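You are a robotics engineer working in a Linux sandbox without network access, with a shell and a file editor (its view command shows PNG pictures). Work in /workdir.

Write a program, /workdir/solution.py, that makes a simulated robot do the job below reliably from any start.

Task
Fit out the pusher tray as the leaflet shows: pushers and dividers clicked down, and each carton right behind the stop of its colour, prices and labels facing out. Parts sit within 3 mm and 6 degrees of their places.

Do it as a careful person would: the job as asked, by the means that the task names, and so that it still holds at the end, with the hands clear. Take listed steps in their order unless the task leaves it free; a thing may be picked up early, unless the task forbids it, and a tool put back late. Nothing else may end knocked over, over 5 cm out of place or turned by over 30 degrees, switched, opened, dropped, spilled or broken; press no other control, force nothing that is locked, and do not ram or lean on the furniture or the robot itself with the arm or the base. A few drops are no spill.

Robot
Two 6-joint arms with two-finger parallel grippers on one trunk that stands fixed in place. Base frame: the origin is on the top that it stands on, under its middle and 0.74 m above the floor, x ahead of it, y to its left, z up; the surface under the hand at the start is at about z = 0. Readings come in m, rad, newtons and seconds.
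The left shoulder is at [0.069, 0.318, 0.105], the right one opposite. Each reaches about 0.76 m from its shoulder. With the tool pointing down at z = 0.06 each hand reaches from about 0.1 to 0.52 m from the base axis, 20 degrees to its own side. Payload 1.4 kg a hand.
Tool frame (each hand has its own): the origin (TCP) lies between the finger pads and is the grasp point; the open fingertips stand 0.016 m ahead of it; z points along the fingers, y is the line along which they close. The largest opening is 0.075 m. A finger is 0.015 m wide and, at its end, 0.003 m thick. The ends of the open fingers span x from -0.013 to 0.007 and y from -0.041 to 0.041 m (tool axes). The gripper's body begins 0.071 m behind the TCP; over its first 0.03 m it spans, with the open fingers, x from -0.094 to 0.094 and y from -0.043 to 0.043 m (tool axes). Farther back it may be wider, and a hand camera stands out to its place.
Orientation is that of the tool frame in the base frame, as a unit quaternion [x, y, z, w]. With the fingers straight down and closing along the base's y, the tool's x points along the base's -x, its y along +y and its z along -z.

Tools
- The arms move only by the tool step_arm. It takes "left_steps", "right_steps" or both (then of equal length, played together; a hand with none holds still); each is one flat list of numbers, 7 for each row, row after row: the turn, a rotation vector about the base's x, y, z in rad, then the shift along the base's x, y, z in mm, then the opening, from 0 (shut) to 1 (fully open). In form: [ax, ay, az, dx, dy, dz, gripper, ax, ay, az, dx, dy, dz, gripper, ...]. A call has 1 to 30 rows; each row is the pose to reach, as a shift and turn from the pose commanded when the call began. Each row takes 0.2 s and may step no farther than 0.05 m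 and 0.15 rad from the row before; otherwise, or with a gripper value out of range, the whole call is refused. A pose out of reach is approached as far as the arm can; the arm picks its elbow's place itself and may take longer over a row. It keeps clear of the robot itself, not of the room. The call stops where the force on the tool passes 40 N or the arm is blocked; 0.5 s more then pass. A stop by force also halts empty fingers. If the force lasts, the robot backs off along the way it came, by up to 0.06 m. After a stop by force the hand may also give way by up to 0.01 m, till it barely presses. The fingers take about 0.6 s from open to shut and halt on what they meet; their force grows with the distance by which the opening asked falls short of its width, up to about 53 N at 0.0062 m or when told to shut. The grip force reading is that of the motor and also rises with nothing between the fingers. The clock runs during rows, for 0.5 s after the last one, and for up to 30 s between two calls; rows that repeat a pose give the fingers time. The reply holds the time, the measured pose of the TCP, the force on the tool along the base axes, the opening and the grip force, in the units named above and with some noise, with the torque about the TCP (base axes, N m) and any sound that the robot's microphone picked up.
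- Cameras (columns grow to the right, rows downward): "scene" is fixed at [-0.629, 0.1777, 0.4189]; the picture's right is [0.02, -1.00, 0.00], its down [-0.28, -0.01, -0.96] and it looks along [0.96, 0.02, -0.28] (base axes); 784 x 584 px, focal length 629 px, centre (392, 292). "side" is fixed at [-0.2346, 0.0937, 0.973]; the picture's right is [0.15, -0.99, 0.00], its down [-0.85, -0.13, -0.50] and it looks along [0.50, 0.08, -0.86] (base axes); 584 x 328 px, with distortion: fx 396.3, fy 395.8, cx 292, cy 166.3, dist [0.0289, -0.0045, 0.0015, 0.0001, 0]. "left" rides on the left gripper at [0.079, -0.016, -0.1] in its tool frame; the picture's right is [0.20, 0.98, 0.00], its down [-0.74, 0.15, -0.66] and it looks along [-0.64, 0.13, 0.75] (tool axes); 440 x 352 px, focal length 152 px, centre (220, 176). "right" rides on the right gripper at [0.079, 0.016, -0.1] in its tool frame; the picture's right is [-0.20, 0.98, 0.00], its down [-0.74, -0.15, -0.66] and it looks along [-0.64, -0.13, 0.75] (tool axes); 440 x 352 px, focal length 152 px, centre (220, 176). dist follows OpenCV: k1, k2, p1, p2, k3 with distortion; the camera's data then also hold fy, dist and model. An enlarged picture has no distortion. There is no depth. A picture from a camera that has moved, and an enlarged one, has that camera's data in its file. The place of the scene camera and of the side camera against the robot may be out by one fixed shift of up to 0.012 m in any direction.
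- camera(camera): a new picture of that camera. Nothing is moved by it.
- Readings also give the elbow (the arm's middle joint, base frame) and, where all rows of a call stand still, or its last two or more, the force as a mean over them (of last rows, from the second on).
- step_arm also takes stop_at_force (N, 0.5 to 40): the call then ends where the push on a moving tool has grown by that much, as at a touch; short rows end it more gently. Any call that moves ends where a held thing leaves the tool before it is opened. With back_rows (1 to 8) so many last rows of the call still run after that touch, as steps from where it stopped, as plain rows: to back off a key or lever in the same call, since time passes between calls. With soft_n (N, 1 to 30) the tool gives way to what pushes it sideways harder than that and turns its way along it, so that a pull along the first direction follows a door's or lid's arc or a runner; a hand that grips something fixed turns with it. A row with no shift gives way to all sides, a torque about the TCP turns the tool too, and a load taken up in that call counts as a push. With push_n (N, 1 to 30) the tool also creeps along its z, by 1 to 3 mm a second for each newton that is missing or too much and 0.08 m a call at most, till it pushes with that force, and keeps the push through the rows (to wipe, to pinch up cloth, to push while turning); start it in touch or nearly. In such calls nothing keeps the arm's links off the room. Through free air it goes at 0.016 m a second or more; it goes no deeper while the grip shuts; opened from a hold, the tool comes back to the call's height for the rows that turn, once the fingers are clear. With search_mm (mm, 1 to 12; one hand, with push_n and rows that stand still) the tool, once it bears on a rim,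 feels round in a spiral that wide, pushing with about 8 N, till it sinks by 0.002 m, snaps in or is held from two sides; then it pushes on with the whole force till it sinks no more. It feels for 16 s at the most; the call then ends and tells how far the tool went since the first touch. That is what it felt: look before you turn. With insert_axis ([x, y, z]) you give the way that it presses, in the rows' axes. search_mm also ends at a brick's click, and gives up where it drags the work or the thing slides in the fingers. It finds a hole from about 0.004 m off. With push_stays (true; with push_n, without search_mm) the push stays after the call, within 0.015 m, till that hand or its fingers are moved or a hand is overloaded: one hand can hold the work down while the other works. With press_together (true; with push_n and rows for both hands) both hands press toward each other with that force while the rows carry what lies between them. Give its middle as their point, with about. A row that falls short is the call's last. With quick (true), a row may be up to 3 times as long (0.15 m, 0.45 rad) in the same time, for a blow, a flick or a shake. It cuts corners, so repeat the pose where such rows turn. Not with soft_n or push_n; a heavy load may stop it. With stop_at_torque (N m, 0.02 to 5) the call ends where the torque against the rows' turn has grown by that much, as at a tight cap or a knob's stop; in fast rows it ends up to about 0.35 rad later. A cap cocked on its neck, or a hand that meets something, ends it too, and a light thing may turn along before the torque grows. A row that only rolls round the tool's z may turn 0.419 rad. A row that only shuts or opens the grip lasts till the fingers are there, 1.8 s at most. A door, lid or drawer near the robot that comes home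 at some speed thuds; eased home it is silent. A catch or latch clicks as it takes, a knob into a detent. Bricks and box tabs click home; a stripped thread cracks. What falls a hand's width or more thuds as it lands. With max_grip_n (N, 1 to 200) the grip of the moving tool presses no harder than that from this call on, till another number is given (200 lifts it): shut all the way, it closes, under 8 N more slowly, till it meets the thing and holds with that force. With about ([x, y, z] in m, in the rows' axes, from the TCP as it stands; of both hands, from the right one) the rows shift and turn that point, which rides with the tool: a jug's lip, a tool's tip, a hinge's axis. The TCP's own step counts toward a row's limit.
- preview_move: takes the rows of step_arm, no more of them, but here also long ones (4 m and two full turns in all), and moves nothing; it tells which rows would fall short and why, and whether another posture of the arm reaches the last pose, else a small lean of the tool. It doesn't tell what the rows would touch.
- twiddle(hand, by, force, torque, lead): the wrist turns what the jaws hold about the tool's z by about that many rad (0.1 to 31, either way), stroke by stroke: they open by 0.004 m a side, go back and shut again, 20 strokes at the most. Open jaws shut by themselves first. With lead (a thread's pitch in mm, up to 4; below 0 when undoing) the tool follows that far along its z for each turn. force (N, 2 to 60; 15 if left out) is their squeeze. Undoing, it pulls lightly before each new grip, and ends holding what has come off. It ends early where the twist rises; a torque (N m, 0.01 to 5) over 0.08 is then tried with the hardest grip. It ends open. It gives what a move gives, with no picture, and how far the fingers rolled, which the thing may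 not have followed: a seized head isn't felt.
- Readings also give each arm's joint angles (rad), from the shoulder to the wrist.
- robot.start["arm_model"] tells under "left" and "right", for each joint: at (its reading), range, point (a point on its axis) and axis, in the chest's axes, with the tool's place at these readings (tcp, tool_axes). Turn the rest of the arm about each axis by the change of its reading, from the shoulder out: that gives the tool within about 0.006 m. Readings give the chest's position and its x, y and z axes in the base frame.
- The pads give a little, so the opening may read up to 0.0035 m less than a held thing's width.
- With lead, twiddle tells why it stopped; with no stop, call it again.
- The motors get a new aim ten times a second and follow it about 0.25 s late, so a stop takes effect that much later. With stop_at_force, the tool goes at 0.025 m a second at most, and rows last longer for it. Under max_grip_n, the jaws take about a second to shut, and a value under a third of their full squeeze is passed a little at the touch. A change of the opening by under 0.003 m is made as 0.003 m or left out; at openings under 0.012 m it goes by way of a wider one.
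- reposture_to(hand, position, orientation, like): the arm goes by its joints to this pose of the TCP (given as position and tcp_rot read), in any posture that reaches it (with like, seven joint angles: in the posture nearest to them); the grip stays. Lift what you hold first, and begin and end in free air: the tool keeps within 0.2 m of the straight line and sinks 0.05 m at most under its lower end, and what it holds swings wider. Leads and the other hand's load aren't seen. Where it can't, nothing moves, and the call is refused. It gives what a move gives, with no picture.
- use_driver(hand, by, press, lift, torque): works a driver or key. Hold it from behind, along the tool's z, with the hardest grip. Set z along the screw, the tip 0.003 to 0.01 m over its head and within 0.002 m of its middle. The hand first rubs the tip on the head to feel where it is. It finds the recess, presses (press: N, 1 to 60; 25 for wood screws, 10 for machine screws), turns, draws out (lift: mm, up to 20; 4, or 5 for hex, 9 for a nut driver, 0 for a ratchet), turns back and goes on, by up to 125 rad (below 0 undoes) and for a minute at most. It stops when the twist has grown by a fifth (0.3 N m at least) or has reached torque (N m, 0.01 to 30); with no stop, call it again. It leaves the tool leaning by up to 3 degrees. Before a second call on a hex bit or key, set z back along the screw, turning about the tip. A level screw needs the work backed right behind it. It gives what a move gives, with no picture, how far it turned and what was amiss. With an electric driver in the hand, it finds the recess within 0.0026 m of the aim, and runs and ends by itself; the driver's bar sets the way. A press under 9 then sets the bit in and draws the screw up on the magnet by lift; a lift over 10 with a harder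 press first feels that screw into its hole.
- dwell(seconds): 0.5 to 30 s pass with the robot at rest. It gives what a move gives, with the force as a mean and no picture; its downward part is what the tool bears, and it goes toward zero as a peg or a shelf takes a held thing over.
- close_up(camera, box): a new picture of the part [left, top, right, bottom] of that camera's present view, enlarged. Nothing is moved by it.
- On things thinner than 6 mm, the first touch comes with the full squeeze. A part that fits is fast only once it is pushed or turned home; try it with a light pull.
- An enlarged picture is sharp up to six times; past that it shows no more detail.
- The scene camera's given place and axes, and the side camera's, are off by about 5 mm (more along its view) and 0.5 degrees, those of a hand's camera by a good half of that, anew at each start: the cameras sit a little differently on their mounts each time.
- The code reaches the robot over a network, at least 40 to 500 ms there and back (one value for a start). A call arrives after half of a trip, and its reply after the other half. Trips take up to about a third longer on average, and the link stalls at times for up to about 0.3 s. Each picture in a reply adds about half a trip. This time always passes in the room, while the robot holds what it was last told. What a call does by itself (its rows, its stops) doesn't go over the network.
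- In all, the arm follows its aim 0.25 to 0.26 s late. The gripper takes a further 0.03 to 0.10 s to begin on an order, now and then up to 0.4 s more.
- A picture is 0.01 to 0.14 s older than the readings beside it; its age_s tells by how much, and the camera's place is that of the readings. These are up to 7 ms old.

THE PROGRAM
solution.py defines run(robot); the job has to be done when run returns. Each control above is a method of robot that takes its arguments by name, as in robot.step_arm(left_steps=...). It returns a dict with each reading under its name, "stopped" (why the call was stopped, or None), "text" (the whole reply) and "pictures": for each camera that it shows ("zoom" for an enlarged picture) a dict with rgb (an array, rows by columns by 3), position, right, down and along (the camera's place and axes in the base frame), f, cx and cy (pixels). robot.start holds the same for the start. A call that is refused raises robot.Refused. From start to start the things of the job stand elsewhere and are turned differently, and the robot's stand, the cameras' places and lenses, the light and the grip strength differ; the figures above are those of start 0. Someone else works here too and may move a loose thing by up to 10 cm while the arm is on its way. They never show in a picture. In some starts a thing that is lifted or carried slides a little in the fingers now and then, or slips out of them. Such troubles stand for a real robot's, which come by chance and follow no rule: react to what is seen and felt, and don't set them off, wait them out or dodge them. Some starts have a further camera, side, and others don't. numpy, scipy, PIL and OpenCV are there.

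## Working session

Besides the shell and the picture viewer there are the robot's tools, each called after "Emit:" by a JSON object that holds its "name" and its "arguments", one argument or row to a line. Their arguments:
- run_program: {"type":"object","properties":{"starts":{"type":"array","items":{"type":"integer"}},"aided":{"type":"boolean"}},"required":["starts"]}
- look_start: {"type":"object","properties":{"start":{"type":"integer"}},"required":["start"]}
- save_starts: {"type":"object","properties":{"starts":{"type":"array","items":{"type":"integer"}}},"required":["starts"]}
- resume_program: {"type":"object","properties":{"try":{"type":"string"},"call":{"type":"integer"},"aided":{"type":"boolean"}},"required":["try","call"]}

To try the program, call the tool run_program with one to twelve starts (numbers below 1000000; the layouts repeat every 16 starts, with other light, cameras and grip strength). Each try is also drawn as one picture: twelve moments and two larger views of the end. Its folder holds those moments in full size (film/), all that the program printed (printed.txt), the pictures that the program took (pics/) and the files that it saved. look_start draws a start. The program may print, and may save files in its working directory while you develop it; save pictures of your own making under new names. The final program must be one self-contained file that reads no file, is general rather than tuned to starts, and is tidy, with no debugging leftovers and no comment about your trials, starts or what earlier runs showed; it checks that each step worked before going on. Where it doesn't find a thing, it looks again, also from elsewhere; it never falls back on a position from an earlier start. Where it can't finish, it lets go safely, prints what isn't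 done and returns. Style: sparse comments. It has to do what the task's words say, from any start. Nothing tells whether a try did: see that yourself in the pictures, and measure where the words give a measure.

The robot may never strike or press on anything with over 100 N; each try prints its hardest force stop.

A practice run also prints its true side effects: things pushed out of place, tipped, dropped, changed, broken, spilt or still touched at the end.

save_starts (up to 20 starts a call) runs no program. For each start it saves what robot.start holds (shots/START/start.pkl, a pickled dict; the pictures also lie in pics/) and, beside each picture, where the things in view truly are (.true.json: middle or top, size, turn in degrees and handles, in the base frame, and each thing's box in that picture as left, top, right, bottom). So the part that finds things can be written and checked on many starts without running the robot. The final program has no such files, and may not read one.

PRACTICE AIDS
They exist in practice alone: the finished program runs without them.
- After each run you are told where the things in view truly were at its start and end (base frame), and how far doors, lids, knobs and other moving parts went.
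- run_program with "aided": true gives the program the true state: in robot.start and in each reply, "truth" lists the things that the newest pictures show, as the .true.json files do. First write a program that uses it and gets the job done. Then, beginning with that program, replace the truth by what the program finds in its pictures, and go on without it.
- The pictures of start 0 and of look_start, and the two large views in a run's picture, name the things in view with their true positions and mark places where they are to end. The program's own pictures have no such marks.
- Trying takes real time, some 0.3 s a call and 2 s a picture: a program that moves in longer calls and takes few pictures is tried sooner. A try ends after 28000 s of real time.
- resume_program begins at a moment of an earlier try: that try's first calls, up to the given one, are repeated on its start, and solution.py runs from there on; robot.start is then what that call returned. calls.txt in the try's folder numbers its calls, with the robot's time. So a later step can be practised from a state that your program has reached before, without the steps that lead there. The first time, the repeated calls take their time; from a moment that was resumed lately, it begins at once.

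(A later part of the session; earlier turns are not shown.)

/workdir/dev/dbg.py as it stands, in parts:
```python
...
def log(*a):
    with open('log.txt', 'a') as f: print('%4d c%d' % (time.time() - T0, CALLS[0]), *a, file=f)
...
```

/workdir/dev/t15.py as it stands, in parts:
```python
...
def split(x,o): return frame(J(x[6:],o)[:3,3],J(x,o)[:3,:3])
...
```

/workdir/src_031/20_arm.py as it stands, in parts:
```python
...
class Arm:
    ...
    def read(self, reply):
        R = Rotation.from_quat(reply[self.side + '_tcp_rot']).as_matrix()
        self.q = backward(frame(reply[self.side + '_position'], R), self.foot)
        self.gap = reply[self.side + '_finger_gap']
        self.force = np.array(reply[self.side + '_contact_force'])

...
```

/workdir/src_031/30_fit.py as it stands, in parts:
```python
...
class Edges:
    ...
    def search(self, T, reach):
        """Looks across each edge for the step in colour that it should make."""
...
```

```bash
cd /workdir; cat > dev/t87.py <<'E'
import sys,re,numpy as np
for run in sys.argv[1:]:
    print('==',run); row=None; L=open(f'/workdir/runs/{run}/log.txt').read().split('\n')
    out=[]
    for l in L:
        if ' STEP ' in l and 'held' in l: hold=l.split('held ')[1][4:30]
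        if 'POISE' in l: out.append([l.split()[1],*l.split()[3:5],hold,[],[]])
        elif ' poise ' in l: out[-1][4].append(l.split('poise ')[1])
        elif ' height ' in l:
            z=np.array(re.search(r'height \[(.*?)\]',l).group(1).split(),float); out[-1][5].append('%.1f/%.1f'%(z.min(),z.max())+('!' if 'snap' in l else ''))
    for o in out: print(o[0],o[1][:3],o[2][:5],o[3].split(']')[0][:22],len(o[4]),o[4][-1] if o[4] else '',*o[5])
E
python3 dev/t87.py 032_start116 032_start124 032_start115 032_start123 032_start112 032_start114
```

```text
== 032_start116
c305 pus 56.3 l[0,65,22 w25 t13 1 [0.38, 0.63, 0.06] 7.1/7.8 1.8/2.3
c354 pus -7.99 l[-0,65,23 w25 t15 2 [0.3, 0.27, 0.08] 11.6/12.7
c361 pus -7.99 l[-0,65,23 w25 t15 1 [0.03, 0.45, 0.06] 12.7/14.1
c368 pus -7.99 l[-0,65,23 w25 t15 2 [0.12, 0.02, 0.28] 12.5/14.4
c376 pus -7.99 l[-0,65,23 w25 t15 1 [0.24, 0.58, 0.21] 10.1/10.7
c382 pus -7.99 l[-0,65,23 w25 t15 3 [0.15, 0.15, 0.16] 7.3/7.7 1.8/2.2
c455 pus -64.2 l[-1,65,29 w25 t15 2 [0.06, 0.63, 0.29] 12.2/12.4
c462 pus -64.2 l[-1,65,29 w25 t15 7 [0.69, 0.19, 0.19] 11.6/13.0
c474 pus -64.2 l[-1,65,29 w25 t15 4 [0.29, 0.35, 0.17] 13.6/14.9
c484 pus -64.2 l[-1,65,29 w25 t15 7 [0.9, 0.39, 0.25] 10.6/11.5
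c496 pus -64.2 l[-1,65,29 w25 t15 3 [0.08, 0.1, 0.14] 13.6/15.3
c505 pus -64.2 l[-1,65,29 w25 t15 1 [0.38, 0.24, 0.38] 11.4/11.5
c511 pus -64.2 l[-1,65,29 w25 t15 7 [0.66, 0.52, 0.43] 7.4/8.7
c523 pus -64.2 l[-1,65,29 w25 t15 1 [0.2, 0.29, 0.08] 10.5/10.7
c536 pus -64.2 l[-1,66,28 w25 t17 2 [0.27, 0.57, 0.34] 14.6/15.9
c544 pus -64.2 l[-1,66,28 w25 t17 3 [0.35, 0.26, 0.36] 14.4/15.5
c552 pus -64.2 l[-1,66,28 w25 t17 1 [0.26, 0.1, 0.23] 12.2/12.6
c558 pus -64.2 l[-1,66,28 w25 t17 1 [0.23, 0.44, 0.27] 13.1/14.1
c564 pus -64.2 l[-1,66,28 w25 t17 1 [0.19, 0.27, 0.12] 14.0/15.5
c571 pus -64.2 l[-1,66,28 w25 t17 3 [0.24, 0.03, 0.18] 11.5/11.9
c579 pus -64.2 l[-1,66,28 w25 t17 1 [0.15, 0.16, 0.24] 11.5/11.8
c586 pus -64.2 l[-1,66,28 w25 t17 1 [0.13, 0.07, 0.11] 11.2/12.0
c635 pus -64.2 l[-0,65,29 w25 t14 3 [0.41, 0.17, 0.29] 14.4/16.1
c645 pus -64.2 l[-0,65,29 w25 t14 1 [0.22, 0.31, 0.14] 9.8/9.8
c651 pus -64.2 l[-0,65,29 w25 t14 4 [0.44, 0.28, 0.14] 12.7/14.2
c662 pus -64.2 l[-0,65,29 w25 t14 1 [0.37, 0.25, 0.32] 10.2/10.5
c668 pus -64.2 l[-0,65,29 w25 t14 1 [0.27, 0.24, 0.07] 14.4/15.9
c675 pus -64.2 l[-0,65,29 w25 t14 3 [0.14, 0.26, 0.15] 13.1/15.1
c684 pus -64.2 l[-0,65,29 w25 t14 6 [0.3, 0.55, 0.27] 11.3/12.3
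c695 pus -64.2 l[-0,65,29 w25 t14 5 [0.42, 0.53, 0.17] 12.6/13.4
c712 pus -64.2  l[-1,65,28 w25 t18 1 [0.2, 0.18, 0.15] 12.5/13.7
c718 pus -64.2  l[-1,65,28 w25 t18 1 [0.42, 0.28, 0.31] 12.6/13.2
c724 pus -64.2  l[-1,65,28 w25 t18 0 
== 032_start124
c168 pus 56.3 l[-0,64,26 w25 t14 2 [0.23, 0.42, 0.32] 11.0/12.6
c176 pus 56.3 l[-0,64,26 w25 t14 7 [0.56, 0.2, 0.42] 11.9/12.2
c188 pus 56.3 l[-0,64,26 w25 t14 3 [0.12, 0.32, 0.25] 10.3/10.4
c196 pus 56.3 l[-0,64,26 w25 t14 2 [0.28, 0.67, 0.53] 9.7/10.5
c203 pus 56.3 l[-0,64,26 w25 t14 6 [0.35, 0.17, 0.13] 9.8/10.5
c214 pus 56.3 l[-0,64,26 w25 t14 1 [0.37, 0.46, 0.51] 11.2/13.3
c221 pus 56.3 l[-0,64,26 w25 t14 7 [0.98, 4.08, 1.47] 14.7/22.1
c234 pus 56.3 l[-0,64,26 w25 t14 7 [0.94, 0.85, 0.4] 11.1/11.7
c253 pus -7.99 l[0,63,37 w25 t16 7 [0.14, 0.58, 0.17] 9.3/9.4
c265 pus -7.99 l[0,63,37 w25 t16 3 [0.32, 0.65, 0.52] 11.3/13.7
c274 pus -7.99 l[0,63,37 w25 t16 2 [0.19, 0.59, 0.19] 10.1/10.3
c281 pus -7.99 l[0,63,37 w25 t16 7 [1.4, 0.45, 0.09] 10.7/11.2
c293 pus -7.99 l[0,63,37 w25 t16 4 [0.37, 0.59, 0.26] 11.0/11.8
c303 pus -7.99 l[0,63,37 w25 t16 2 [0.13, 0.28, 0.09] 13.0/14.8
c310 pus -7.99 l[0,63,37 w25 t16 7 [1.48, 0.35, 0.82] 8.2/9.0
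c322 pus -7.99 l[0,63,37 w25 t16 3 [0.19, 0.65, 0.33] 11.4/13.2
c337 pus -64.2 l[-0,63,37 w25 t18 7 [1.14, 0.72, 0.15] 7.5/8.0 1.9/4.1
c426 pus 56.3 l[0,67,24 w25 t14 3 [0.34, 0.5, 0.14] 13.0/15.5
c435 pus 56.3 l[0,67,24 w25 t14 2 [0.23, 0.39, 0.19] 11.5/13.0
c443 pus 56.3 l[0,67,24 w25 t14 3 [0.3, 0.39, 0.61] 10.8/13.1
c451 pus 56.3 l[0,67,24 w25 t14 6 [0.4, 0.68, 0.31] 12.1/14.4
c463 pus 56.3 l[0,67,24 w25 t14 2 [0.4, 0.68, 0.17] 11.4/12.1
c470 pus 56.3 l[0,67,24 w25 t14 3 [0.31, 0.4, 0.08] 9.4/10.0
c478 pus 56.3 l[0,67,24 w25 t14 2 [0.35, 0.55, 0.42] 9.5/9.6
c485 pus 56.3 l[0,67,24 w25 t14 7 [0.56, 0.03, 0.42] 10.9/11.1
c504 pus -7.99 l[-0,67,24 w25 t13 7 [0.26, 0.52, 0.2] 11.9/12.5
c516 pus -7.99 l[-0,67,24 w25 t13 2 [0.32, 0.07, 0.09] 13.1/14.9
c524 pus -7.99 l[-0,67,24 w25 t13 7 [1.07, 0.54, 0.21] 12.0/13.9
c537 pus -7.99 l[-0,67,24 w25 t13 7 [0.34, 0.6, 0.17] 7.6/8.7
c549 pus -7.99 l[-0,67,24 w25 t13 1 [0.42, 0.16, 0.26] 11.0/12.4
c555 pus -7.99 l[-0,67,24 w25 t13 4 [0.41, 0.51, 0.12] 10.2/10.4
c564 pus -7.99 l[-0,67,24 w25 t13 7 [0.27, 0.89, 0.04] 9.2/9.4
c576 pus -7.99 l[-0,67,24 w25 t13 0 
== 032_start115
c217 pus 56.3 r[1,66,26 w25 t14 4 [0.17, 0.69, 0.09] 11.7/12.0
c227 pus 56.3 r[1,66,26 w25 t14 7 [2.7, 0.97, 0.17] 9.3/9.7
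c240 pus 56.3 r[1,66,26 w25 t14 7 [2.04, 0.22, 0.07] 11.9/12.1
c252 pus 56.3 r[1,66,26 w25 t14 7 [1.77, 0.22, 0.32] 7.7/8.4 1.7/2.3
c332 pus -7.99 l[-1,67,29 w25 t15 7 [2.07, 1.46, 0.23] 10.7/11.1
c345 pus -7.99 l[-1,67,29 w25 t15 7 [1.87, 0.25, 0.33] 9.8/10.3
c357 pus -7.99 l[-1,67,29 w25 t15 7 [0.64, 1.09, 0.13] 11.5/12.7
c369 pus -7.99 l[-1,67,29 w25 t15 2 [0.32, 0.44, 0.08] 11.3/12.0
c376 pus -7.99 l[-1,67,29 w25 t15 3 [0.07, 0.27, 0.67] 9.0/9.9
c384 pus -7.99 l[-1,67,29 w25 t15 5 [0.38, 0.27, 0.35] 9.9/10.3
c395 pus -7.99 l[-1,67,29 w25 t15 1 [0.23, 0.23, 0.16] 12.0/12.9
c401 pus -7.99 l[-1,67,29 w25 t15 7 [0.92, 0.62, 0.36] 9.5/9.6
c421 pus -64.2 l[-1,67,28 w25 t19 7 [1.16, 0.19, 0.27] 9.4/9.5
c433 pus -64.2 l[-1,67,28 w25 t19 6 [0.18, 0.33, 0.12] 9.5/10.0
c444 pus -64.2 l[-1,67,28 w25 t19 7 [0.47, 0.86, 0.34] 5.2/7.5 1.4/1.8
c517 pus -7.99 l[-1,66,28 w25 t15 7 [1.02, 2.24, 0.3] 10.3/10.8
c529 pus -7.99 l[-1,66,28 w25 t15 1 [0.29, 0.12, 0.11] 8.1/8.8
c535 pus -7.99 l[-1,66,28 w25 t15 1 [0.24, 0.41, 0.11] 10.5/10.6
c541 pus -7.99 l[-1,66,28 w25 t15 7 [1.52, 2.01, 0.21] 6.8/8.4 1.1/2.4
c653 pus -7.99 l[-2,68,29 w25 t15 7 [0.56, 0.46, 0.47] 5.5/8.2 1.4/2.5
c766 pus -7.99 l[-1,67,29 w25 t15 2 [0.36, 0.54, 0.22] 14.1/16.9
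c774 pus -7.99 l[-1,67,29 w25 t15 2 [0.17, 0.53, 0.27] 11.6/12.4
c781 pus -7.99 l[-1,67,29 w25 t15 7 [0.49, 0.11, 0.1] 5.1/7.1 2.5/3.2
c893 pus -7.99 l[-1,66,29 w25 t15 7 [0.4, 0.23, 0.13] 4.9/6.6 2.5/2.9
c1004 pus -7.99 l[-1,68,29 w25 t15 7 [0.8, 0.09, 0.41] 16.4/21.5
c1018 pus -7.99 l[-1,68,29 w25 t15 5 [0.23, 0.04, 0.44] 6.7/7.6 2.6/3.7
== 032_start123
c289 pus 56.3 l[-0,66,31 w25 t15 2 [0.38, 0.09, 0.16] 9.4/9.4
c296 pus 56.3 l[-0,66,31 w25 t15 3 [0.17, 0.53, 0.42] 8.9/9.4
c304 pus 56.3 l[-0,66,31 w25 t15 3 [0.1, 0.31, 0.12] 5.2/7.4 1.1/2.0
c349 pus -7.99 l[-0,65,29 w25 t15 2 [0.22, 0.34, 0.09] 9.7/9.9
c356 pus -7.99 l[-0,65,29 w25 t15 1 [0.14, 0.05, 0.15] 10.1/10.5
c362 pus -7.99 l[-0,65,29 w25 t15 1 [0.35, 0.21, 0.07] 9.6/10.0
c368 pus -7.99 l[-0,65,29 w25 t15 4 [0.38, 0.38, 0.07] 10.0/10.1
c377 pus -7.99 l[-0,65,29 w25 t15 1 [0.38, 0.19, 0.1] 5.8/7.1 2.5/2.6
c423 pus -64.2 l[-1,68,30 w25 t8 4 [0.29, 0.65, 0.36] 11.5/12.9
c433 pus -64.2 l[-1,68,30 w25 t8 2 [0.14, 0.65, 0.14] 11.2/12.0
c441 pus -64.2 l[-1,68,30 w25 t8 1 [0.36, 0.62, 0.1] 11.3/12.2
c447 pus -64.2 l[-1,68,30 w25 t8 1 [0.19, 0.56, 0.24] 11.2/12.2
c453 pus -64.2 l[-1,68,30 w25 t8 5 [0.38, 0.28, 0.21] 9.3/9.8
c463 pus -64.2 l[-1,68,30 w25 t8 1 [0.36, 0.4, 0.23] 11.0/12.1
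c469 pus -64.2 l[-1,68,30 w25 t8 3 [0.35, 0.11, 0.17] 9.4/9.9
c477 pus -64.2 l[-1,68,30 w25 t8 2 [0.23, 0.06, 0.17] 12.9/15.4
c491 pus -64.2 l[-1,68,28 w25 t10 1 [0.27, 0.18, 0.25] 8.6/8.9
c497 pus -64.2 l[-1,68,28 w25 t10 7 [0.25, 0.89, 0.56] 13.7/15.2
c511 pus -64.2 l[-1,68,28 w25 t10 5 [0.17, 0.51, 0.14] 9.8/10.1
c521 pus -64.2 l[-1,68,28 w25 t10 4 [1.06, 0.97, 0.51]
c569 pus -64.2 l[-1,67,29 w25 t14 2 [0.09, 0.68, 0.11] 10.7/10.9
c576 pus -64.2 l[-1,67,29 w25 t14 7 [0.86, 0.07, 0.1] 6.1/7.7 1.9/3.9
c637 div 90.44 l[-0,-27,42 w3 t15 1 [0.38, 0.36, 0.22] 4.1/6.9 4.1/6.9 4.9/5.1
c683 div 22.15 l[-1,26,39 w3 t15 7 [0.28, 0.37, 0.17] 4.8/6.9 4.8/6.9 3.4/3.8
c733 div -38.1 l[1,-27,41 w3 t15 7 [0.15, 0.21, 0.38] 3.6/5.2 3.6/5.2 1.7/3.4
c781 div -90.4 l[1,-5,40 w3 t30 1 [0.27, 0.23, 0.17] 6.8/7.5 6.8/7.5 1.2/2.3
== 032_start112
c179 pus 56.3 l[-1,66,26 w25 t14 1 [0.45, 0.08, 0.29] 6.1/8.3 2.2/2.2
c251 pus -7.99 l[-1,65,28 w25 t14 3 [0.36, 0.48, 0.24] 5.5/7.3 2.2/2.5
c323 pus -64.2 l[-0,68,25 w25 t0 7 [0.37, 1.04, 0.25] 5.8/8.3 2.5/4.5
c383 div 90.44 l[1,28,40 w3 t15 4 [0.41, 0.52, 0.19] 4.4/6.7 4.4/6.7 3.7/4.2
c425 div 22.15 l[0,6,45 w3 t30 5 [0.19, 0.2, 0.04] 2.1/5.6 2.1/5.6 1.7/2.2
c473 div -38.1 l[-0,-29,40 w3 t15 2 [0.28, 0.68, 0.18] 9.1/9.2 5.3/7.0 5.3/7.0 2.4/2.9
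c517 div -90.4 l[0,-5,41 w3 t30 5 [0.03, 0.27, 0.05] 5.7/7.3 5.7/7.3 1.5/2.2
== 032_start114
c200 pus -64.2 l[-1,67,31 w25 t15 3 [0.42, 0.06, 0.29] 6.8/8.1 1.5/2.4
c248 pus -7.99 l[-1,69,28 w25 t15 6 [0.41, 0.34, 0.57] 8.9/9.7
c259 pus -7.99 l[-1,69,28 w25 t15 6 [0.24, 0.52, 0.57] 8.6/9.6
c270 pus -7.99 l[-1,69,28 w25 t15 6 [0.32, 0.23, 0.16] 7.7/8.8
c281 pus -7.99 l[-1,69,28 w25 t15 2 [0.39, 0.24, 0.14] 8.4/9.4
c288 pus -7.99 l[-1,69,28 w25 t15 7 [0.41, 0.84, 0.11] 6.8/7.7 2.3/2.9
c363 pus 56.3 l[-0,65,29 w25 t15 7 [1.33, 1.76, 0.24] 3.6/6.9 1.8/2.4
c423 div -90.4 l[-0,-7,38 w3 t29 3 [0.33, 0.42, 0.3] 9.9/10.5 7.5/8.2 7.5/8.2 2.9/4.7
c470 div -38.1 l[0,5,42 w3 t29 6 [0.43, 0.06, 0.06] 5.0/6.5 5.0/6.5 1.7/2.2
c518 div 22.15 l[-0,-6,40 w3 t30 6 [0.35, 0.28, 0.17] 4.4/5.7 4.4/5.7 1.5/1.8
c566 div 90.44 l[0,26,42 w3 t13 7 [1.06, 0.4, 0.31] 2.9/5.5 2.9/5.5 2.5/3.0
```

```bash
cd /workdir; cat > dev/t88.py <<'E'
import sys,re,numpy as np
np.set_printoptions(linewidth=200,suppress=True,precision=2)
for run in sys.argv[1:]:
    R=np.loadtxt(f'/workdir/runs/{run}/rec.txt'); print('==',run); first=False; n=0
    for l in open(f'/workdir/runs/{run}/log.txt'):
        if 'POISE' in l: first=True; who=l.split()[3]
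        if ' height ' in l and first:
            first=False; c=int(l.split()[1][1:]); i=np.flatnonzero(R[:,0]==c)[0]; n+=1
            z=np.array(re.search(r'height \[(.*?)\]',l).group(1).split(),float)
            if n<=int(14): print(c,who[:3],'%.1f/%.1f'%(z.min(),z.max()),'daim %.2f'%np.degrees(R[i,3]-R[i-1,3]),'lag0 %.2f lag %.2f'%tuple(np.degrees(R[[i-1,i],3]-R[[i-1,i],9])),'dq',np.degrees(R[i,8:14]-R[i-1,8:14]),'F',R[i-1,16],R[i,16])
E
python3 dev/t88.py 032_start116 032_start124 032_start112 032_start123
```

```text
== 032_start116
307 pus 7.1/7.8 daim 2.45 lag0 0.03 lag 0.73 dq [ 0.    1.75  0.2  -0.22  0.06  0.01] F -1.4 0.1
357 pus 11.6/12.7 daim 2.07 lag0 -0.10 lag 1.20 dq [-0.03  0.77  0.04 -0.11 -0.07 -0.02] F -1.8 -0.7
363 pus 12.7/14.1 daim 1.80 lag0 -0.28 lag 1.26 dq [-0.12  0.26 -0.02 -0.04 -0.16 -0.09] F -0.8 -0.9
371 pus 12.5/14.4 daim 1.73 lag0 -0.43 lag 1.13 dq [ 0.08  0.17 -0.13  0.07  0.   -0.01] F -2.1 0.1
378 pus 10.1/10.7 daim 1.74 lag0 -0.52 lag 0.75 dq [ 0.06  0.46  0.08 -0.07 -0.04  0.04] F 1.5 0.2
386 pus 7.3/7.7 daim 2.18 lag0 0.18 lag 0.73 dq [-0.02  1.64  0.16 -0.17  0.08  0.03] F -0.5 -0.4
458 pus 12.2/12.4 daim 1.79 lag0 -0.93 lag 0.62 dq [ 0.03  0.24 -0.09  0.22  0.06  0.06] F 0.2 1.0
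470 pus 11.6/13.0 daim 1.80 lag0 0.06 lag 1.45 dq [ 0.02  0.42  0.48 -0.3  -0.01  0.04] F -0.7 0.2
479 pus 13.6/14.9 daim 2.14 lag0 0.04 lag 1.51 dq [ 0.08  0.67  0.13 -0.07 -0.01  0.11] F -0.1 0.7
492 pus 10.6/11.5 daim 1.97 lag0 0.42 lag 1.14 dq [ 0.    1.25 -0.08  0.03  0.08 -0.08] F -1.5 0.4
500 pus 13.6/15.3 daim 1.65 lag0 -0.24 lag 1.35 dq [ 0.01  0.07  0.05 -0.   -0.02  0.03] F -0.2 -0.9
507 pus 11.4/11.5 daim 1.59 lag0 -0.97 lag 0.64 dq [ 0.03 -0.02  0.15 -0.12  0.01  0.03] F 0.0 0.0
519 pus 7.4/8.7 daim 2.06 lag0 0.30 lag 0.81 dq [ 0.    1.54  0.18 -0.2  -0.1  -0.02] F -0.4 -0.5
525 pus 10.5/10.7 daim 1.40 lag0 -0.86 lag 0.52 dq [ 0.03  0.02  0.06 -0.07  0.01  0.03] F -0.2 -0.9
== 032_start124
171 pus 11.0/12.6 daim 2.09 lag0 0.05 lag 1.27 dq [-0.02  0.87 -0.03 -0.01  0.11  0.17] F -0.3 -1.6
184 pus 11.9/12.2 daim 2.59 lag0 0.13 lag 1.40 dq [ 0.    1.32  0.07  0.02  0.12 -0.05] F -0.5 -0.7
192 pus 10.3/10.4 daim 2.44 lag0 0.06 lag 1.20 dq [-0.08  1.31  0.23 -0.14  0.12  0.02] F -1.0 0.0
199 pus 9.7/10.5 daim 2.30 lag0 0.40 lag 1.11 dq [-0.13  1.59 -0.1   0.08 -0.1  -0.03] F -1.6 -0.7
210 pus 9.8/10.5 daim 2.38 lag0 0.19 lag 0.97 dq [-0.02  1.6  -0.15  0.2   0.06 -0.05] F -0.8 -1.0
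216 pus 11.2/13.3 daim 1.69 lag0 -0.56 lag 0.96 dq [ 0.11  0.17 -0.15  0.08  0.05  0.  ] F -2.0 -1.7
229 pus 14.7/22.1 daim 2.45 lag0 0.25 lag 2.55 dq [ 0.03  0.15  0.18 -0.19  0.05  0.1 ] F -0.6 1.8
242 pus 11.1/11.7 daim 2.34 lag0 -0.01 lag 1.44 dq [ 0.17  0.89  0.36 -0.31  0.17  0.13] F -0.7 -0.8
261 pus 9.3/9.4 daim 2.29 lag0 0.29 lag 1.00 dq [ 0.11  1.58  0.05  0.01 -0.01  0.12] F -1.3 0.4
269 pus 11.3/13.7 daim 1.79 lag0 -0.13 lag 1.31 dq [ 0.03  0.35  0.08 -0.07  0.04  0.  ] F -2.1 -1.1
277 pus 10.1/10.3 daim 2.36 lag0 0.10 lag 0.98 dq [ 0.03  1.48 -0.04  0.08  0.08  0.14] F -0.2 -0.4
289 pus 10.7/11.2 daim 2.13 lag0 0.26 lag 1.24 dq [-0.01  1.15  0.04 -0.04  0.11 -0.04] F 0.1 -1.3
298 pus 11.0/11.8 daim 2.18 lag0 0.06 lag 1.07 dq [ 0.13  1.17 -0.15  0.15  0.03 -0.  ] F -0.2 0.0
306 pus 13.0/14.8 daim 1.92 lag0 -0.50 lag 1.26 dq [ 0.04  0.16 -0.06  0.01  0.16  0.13] F -1.1 -0.6
== 032_start112
181 pus 6.1/8.3 daim 2.81 lag0 -0.08 lag 0.54 dq [-0.11  2.19  0.03  0.   -0.14  0.05] F 0.0 -1.0
255 pus 5.5/7.3 daim 2.50 lag0 0.15 lag 0.53 dq [ 0.01  2.13  0.05 -0.1   0.09  0.03] F -1.4 0.3
331 pus 5.8/8.3 daim 2.65 lag0 0.14 lag 0.66 dq [0.   2.12 0.33 0.08 0.03 0.02] F -0.2 -0.3
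388 div 4.4/6.7 daim 2.76 lag0 0.08 lag 0.25 dq [-0.2   2.59 -0.04 -0.21 -0.07  0.07] F -1.1 0.2
431 div 2.1/5.6 daim 2.46 lag0 -0.12 lag -0.20 dq [-0.1   2.54 -0.14  0.22  0.04  0.09] F -0.4 -1.0
476 div 9.1/9.2 daim 2.06 lag0 -0.35 lag 0.65 dq [ 0.08  1.05 -0.02  0.04  0.03 -0.04] F -0.1 -0.5
523 div 5.7/7.3 daim 2.04 lag0 0.18 lag 0.36 dq [-0.06  1.86 -0.16  0.17 -0.08 -0.01] F 0.0 0.0
== 032_start123
292 pus 9.4/9.4 daim 2.40 lag0 -0.17 lag 0.93 dq [-0.04  1.31  0.07 -0.06 -0.1  -0.03] F -1.1 -1.4
300 pus 8.9/9.4 daim 2.53 lag0 0.10 lag 1.03 dq [-0.06  1.59  0.11 -0.08  0.1   0.09] F -0.8 -0.1
308 pus 5.2/7.4 daim 2.36 lag0 -0.09 lag 0.25 dq [-0.07  2.02 -0.13  0.12 -0.08 -0.03] F -1.1 -1.1
352 pus 9.7/9.9 daim 2.26 lag0 -0.06 lag 0.92 dq [ 0.1   1.28 -0.03  0.02  0.21  0.12] F -0.6 -0.5
358 pus 10.1/10.5 daim 2.21 lag0 -0.42 lag 0.83 dq [-0.07  0.96 -0.    0.09  0.05  0.07] F -0.6 -0.3
364 pus 9.6/10.0 daim 2.30 lag0 -0.14 lag 0.86 dq [-0.11  1.29 -0.02  0.1  -0.05 -0.06] F -1.1 -0.2
373 pus 10.0/10.1 daim 2.45 lag0 0.20 lag 1.08 dq [-0.1   1.57 -0.06 -0.02 -0.04  0.07] F -1.4 -1.0
379 pus 5.8/7.1 daim 2.68 lag0 0.49 lag 0.79 dq [ 0.01  2.39  0.21 -0.18  0.15  0.05] F -0.6 -0.5
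428 pus 11.5/12.9 daim 1.70 lag0 -0.03 lag 1.18 dq [-0.12  0.48 -0.12  0.08 -0.14  0.02] F -1.8 -0.8
436 pus 11.2/12.0 daim 1.81 lag0 -0.35 lag 0.99 dq [ 0.01  0.47 -0.03  0.03 -0.02  0.11] F -1.2 -1.3
443 pus 11.3/12.2 daim 1.68 lag0 -0.79 lag 0.91 dq [ 0.03 -0.01  0.11 -0.09  0.12  0.02] F -0.8 0.1
449 pus 11.2/12.2 daim 1.93 lag0 -0.41 lag 0.98 dq [-0.02  0.55 -0.02  0.05 -0.04 -0.02] F -0.2 -0.4
459 pus 9.3/9.8 daim 1.99 lag0 0.04 lag 1.00 dq [-0.02  1.03  0.16 -0.15  0.05 -0.11] F 0.5 -0.5
465 pus 11.0/12.1 daim 1.70 lag0 -0.34 lag 0.96 dq [-0.06  0.4  -0.08  0.03 -0.02  0.07] F -0.3 -1.5
```

```bash
cd /workdir; sed -n '/c541 /,/c660 /p' runs/032_start115/log.txt | grep -v "settle\|poise" | cut -c1-170 | head -90
```

```text
1594 c541    tray left 0.67 305 [-1.2  2.8  1.4  0.1 -0.3 -0.4]
1594 c541    grip 0.79 197 [-0.   0.   0.1  0.   0.2  0.1] gap 25.2
1594 c541   POISE pusher -7.999999999999993 [-0.7  0. ]
1641 c549    height [8.2 6.9 8.3 6.9 8.3 8.3 8.4 8.3 6.9 6.8 6.9 6.8] [ 0.7 -3.   7.6] [-3.5  1.8 -1.3] set()
1645 c552    tray left 0.70 319 [-0.8  2.8  1.3  0.1 -0.3 -0.5]
1645 c552    grip 0.78 202 [-0.   0.1  0.3  0.1  0.4 -0.1] gap 25.2
1645 c552    height [1.1 2.3 1.1 2.4 1.1 1.1 1.1 1.1 2.4 2.4 2.4 2.4] [-0.1 -1.3  1.7] [ 0.  -0.2  1.4] set()
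1647 c553    bear 9.0 [-0.4  1.  -0.9] [ 0.  -0.   0.3 -0.1 -0.1  0.1] [-1.9  1.5  6.4] set()
1658 c558 CK
1664 c563    tray left 0.78 547 [-1.4  0.  -0.2 -0.5 -0.1  0.1]
1664 c563    seated? pusher 0.70 0.70 237 [ 0.6 -0.   2.2 -0.6  0.7 -0.2]
1672 c566    bear 9.0 [ 0.9  0.7 -0.7] [ 0.   0.2 -0.2  0.1 -0.3 -0. ] [-0.8 -0.1  3.4] set()
1674 c567    bear 13.5 [ 0.5  1.8 -2.4] [-0.1  0.3  0.  -0.1 -0.8  0. ] [-2.7  1.   8.8] set()
1676 c568    bear 18.0 [ 0.6  1.9 -2.9] [-0.2  0.4  0.  -0.1 -1.  -0.1] [-3.9  0.4 12.2] set()
1678 c569    bear 22.5 [ 0.7  3.  -3.8] [-0.2  0.4  0.2 -0.2 -1.5 -0.1] [-3.4  1.7 17.3] set()
1680 c570    bear 27.0 [ 1.   4.2 -4.4] [-0.   0.4  0.3 -0.3 -1.6  0. ] [-3.7  1.1 21.6] set()
1682 c571    bear 31.5 [ 0.9  4.1 -6.1] [-0.1  0.7  0.2 -0.2 -1.6 -0. ] [-5.8  2.2 25.6] set()
1684 c572    bear 36.0 [-1.7  4.7 -9.7] [-0.2  1.   0.6 -0.2 -1.7 -0. ] [-2.9  0.8 29.8] set()
1686 c573    bear 40.5 [ -1.7   5.  -10.2] [-0.2  1.1  0.7 -0.3 -1.7 -0.1] [-6.6  2.  32.8] set()
1694 c576 CK
1699 c581    tray left 0.78 575 [ 1.5 -1.3 -0.5 -0.9 -0.2 -0.4]
1699 c581    seated? pusher 0.72 0.72 234 [ 0.8 -0.4  2.  -0.8  0.7  0.1]
1708 c584    bear 9.0 [ 4.7 -3.  -2.4] [-0.1  0.1  0.  -1.4  0.  -0.1] [-2.4  2.2  2.7] set()
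1710 c585    bear 13.5 [ 5.1 -3.2 -3.3] [-0.1  0.1  0.1 -1.6 -0.  -0.3] [-0.7  0.5  9.7] set()
1712 c586    bear 18.0 [ 5.1 -3.7 -3.7] [-0.1  0.2  0.1 -1.7 -0.  -0.3] [-1.2  0.4 15.4] set()
1714 c587    bear 22.5 [ 5.  -4.1 -3.7] [-0.2  0.2  0.1 -1.7 -0.  -0.3] [-0.4  0.  18.9] set()
1715 c588    bear 27.0 [ 5.1 -4.  -4.1] [-0.1  0.3  0.1 -1.7  0.1 -0.2] [ 0.1 -0.4 23.8] set()
1717 c589    bear 31.5 [ 5.4 -4.  -4.6] [-0.1  0.4  0.1 -1.8  0.1 -0.3] [-2.6  1.6 27.1] set()
1719 c590    bear 36.0 [ 4.2 -3.5 -6.4] [-0.1  0.6  0.3 -1.8  0.2 -0.3] [-0.5  0.7 31.6] set()
1721 c591    bear 40.5 [ 4.1 -4.  -8.6] [-0.1  1.   0.3 -1.9  0.2 -0.4] [-0.8  1.4 33.9] set()
1728 c594 CK
1732 c599    tray left 0.68 547 [-1.   0.3  0.7 -0.3 -0.   0.1]
1732 c599    seated? pusher 0.62 0.62 242 [ 0.4  0.5  2.  -1.   0.5 -0.1]
1740 c602    bear 9.0 [ 0.8  3.4 -2.6] [-0.  -0.   0.3 -0.1 -1.3  0. ] [ 0.6 -0.4  5.4] set()
1742 c603    bear 13.5 [ 0.4  3.5 -3.6] [-0.1 -0.   0.5 -0.3 -1.4 -0. ] [ 0.1 -0.9 12.4] set()
1744 c604    bear 18.0 [ 0.   3.3 -4.1] [-0.1  0.1  0.4 -0.1 -1.4  0.1] [ 2.3 -1.4 18. ] set()
1745 c605    bear 22.5 [ 0.1  3.6 -4.7] [-0.1  0.2  0.3 -0.  -1.6  0.1] [ 0.1 -0.2 19.6] set()
1747 c606    bear 27.0 [-0.9  4.6 -6.5] [-0.1  0.3  0.6 -0.  -1.7  0.1] [-2.   1.1 24.7] set()
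1749 c607    bear 31.5 [ -2.2   5.  -11.5] [-0.2  0.8  0.8 -0.1 -1.8  0.1] [-1.   0.3 27.1] set()
1750 c608    bear 36.0 [ -2.5   5.6 -12.2] [-0.1  0.8  1.  -0.2 -1.8  0.1] [ 1.5 -0.8 30.5] set()
1752 c609    reply left [ 0.6 -0.2  4.3] stopped in row 4 (left hand): the arm was blocked (hand on something outside); the commanded pose is now the measured one  
1758 c612 CK
1762 c617    tray left 0.76 530 [ 0.8  0.4 -0.2 -0.5 -0.1 -0.2]
1762 c617    seated? pusher 0.69 0.69 236 [ 0.7  0.2  2.2 -0.7  0.7 -0.2]
1779 c623    bear 9.0 [ 0.4  0.9 -1.5] [-0.1  0.1  0.1 -0.2 -0.5 -0.1] [0.4 0.7 5.5] set()
1781 c624    bear 13.5 [-0.   1.2 -2.2] [-0.1  0.1  0.3 -0.3 -0.6  0. ] [-1.1 -0.8 10.1] set()
1784 c625    bear 18.0 [ 0.4  1.6 -2.7] [-0.1  0.1  0.3 -0.4 -0.8 -0.1] [-2.6  0.6 15.9] set()
1786 c626    bear 22.5 [ 0.5  2.  -3.4] [-0.1  0.2  0.4 -0.4 -1.  -0. ] [-3.8  0.  21. ] set()
1788 c627    bear 27.0 [ 0.4  2.6 -4.3] [-0.2  0.4  0.3 -0.3 -1.3  0. ] [-6.6  1.1 22.4] set()
1790 c628    bear 31.5 [-0.1  3.2 -7. ] [-0.2  0.7  0.5 -0.4 -1.4  0. ] [-6.1  0.6 26.2] set()
1792 c629    bear 36.0 [-1.9  3.8 -9.6] [-0.2  1.   0.7 -0.4 -1.5 -0. ] [-5.   0.7 30.1] set()
1795 c630    bear 40.5 [ -1.9   4.  -10.1] [-0.3  1.   0.7 -0.4 -1.6 -0.1] [-5.5  1.3 34.2] set()
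1803 c633 CK
1803 c633 TROUBLE the pusher does not click
1803 c633 CK
1803 c633 STEP pusher [392.6 108.6  12.3] 1.9 l[0,65,28 w25 t15] 0
1808 c637    confirm pusher 0.88 141 [ 1.5 -0.5  3.7 -0.3  0.  -0.3]
1808 c637    review divider 0.40 42 2.3
1817 c639    creep [ 2.  -0.1 -0.1] [ 0.3 -0.2 -0.1] [ 1.1 -1.6 -0.6]
1819 c640    shut gap 25.2 [-0.3 -0.2  0.5]
1834 c645    grip 0.84 192 [-3.2  1.8 -0.1  0.9 -0.1 -0.2] gap 25.2
1834 c645 CK
1834 c645 STEP pusher held 0.3 l[-2,68,29 w25 t15] 0
1842 c649    tray left 0.65 274 [-0.8  0.3  0.6  0.  -0.3  0. ]
1842 c649    grip 0.78 171 [ 0.4 -0.4  0.   0.1  0.2 -0.1] gap 25.2
1861 c653    tray left 0.68 287 [ 0.7  0.3  0.3 -0.  -0.2 -0.1]
1861 c653    grip 0.80 204 [-0.2  0.2  0.2 -0.1  0.7  0.1] gap 25.2
1861 c653   POISE pusher -7.999999999999993 [0. 0.]
```

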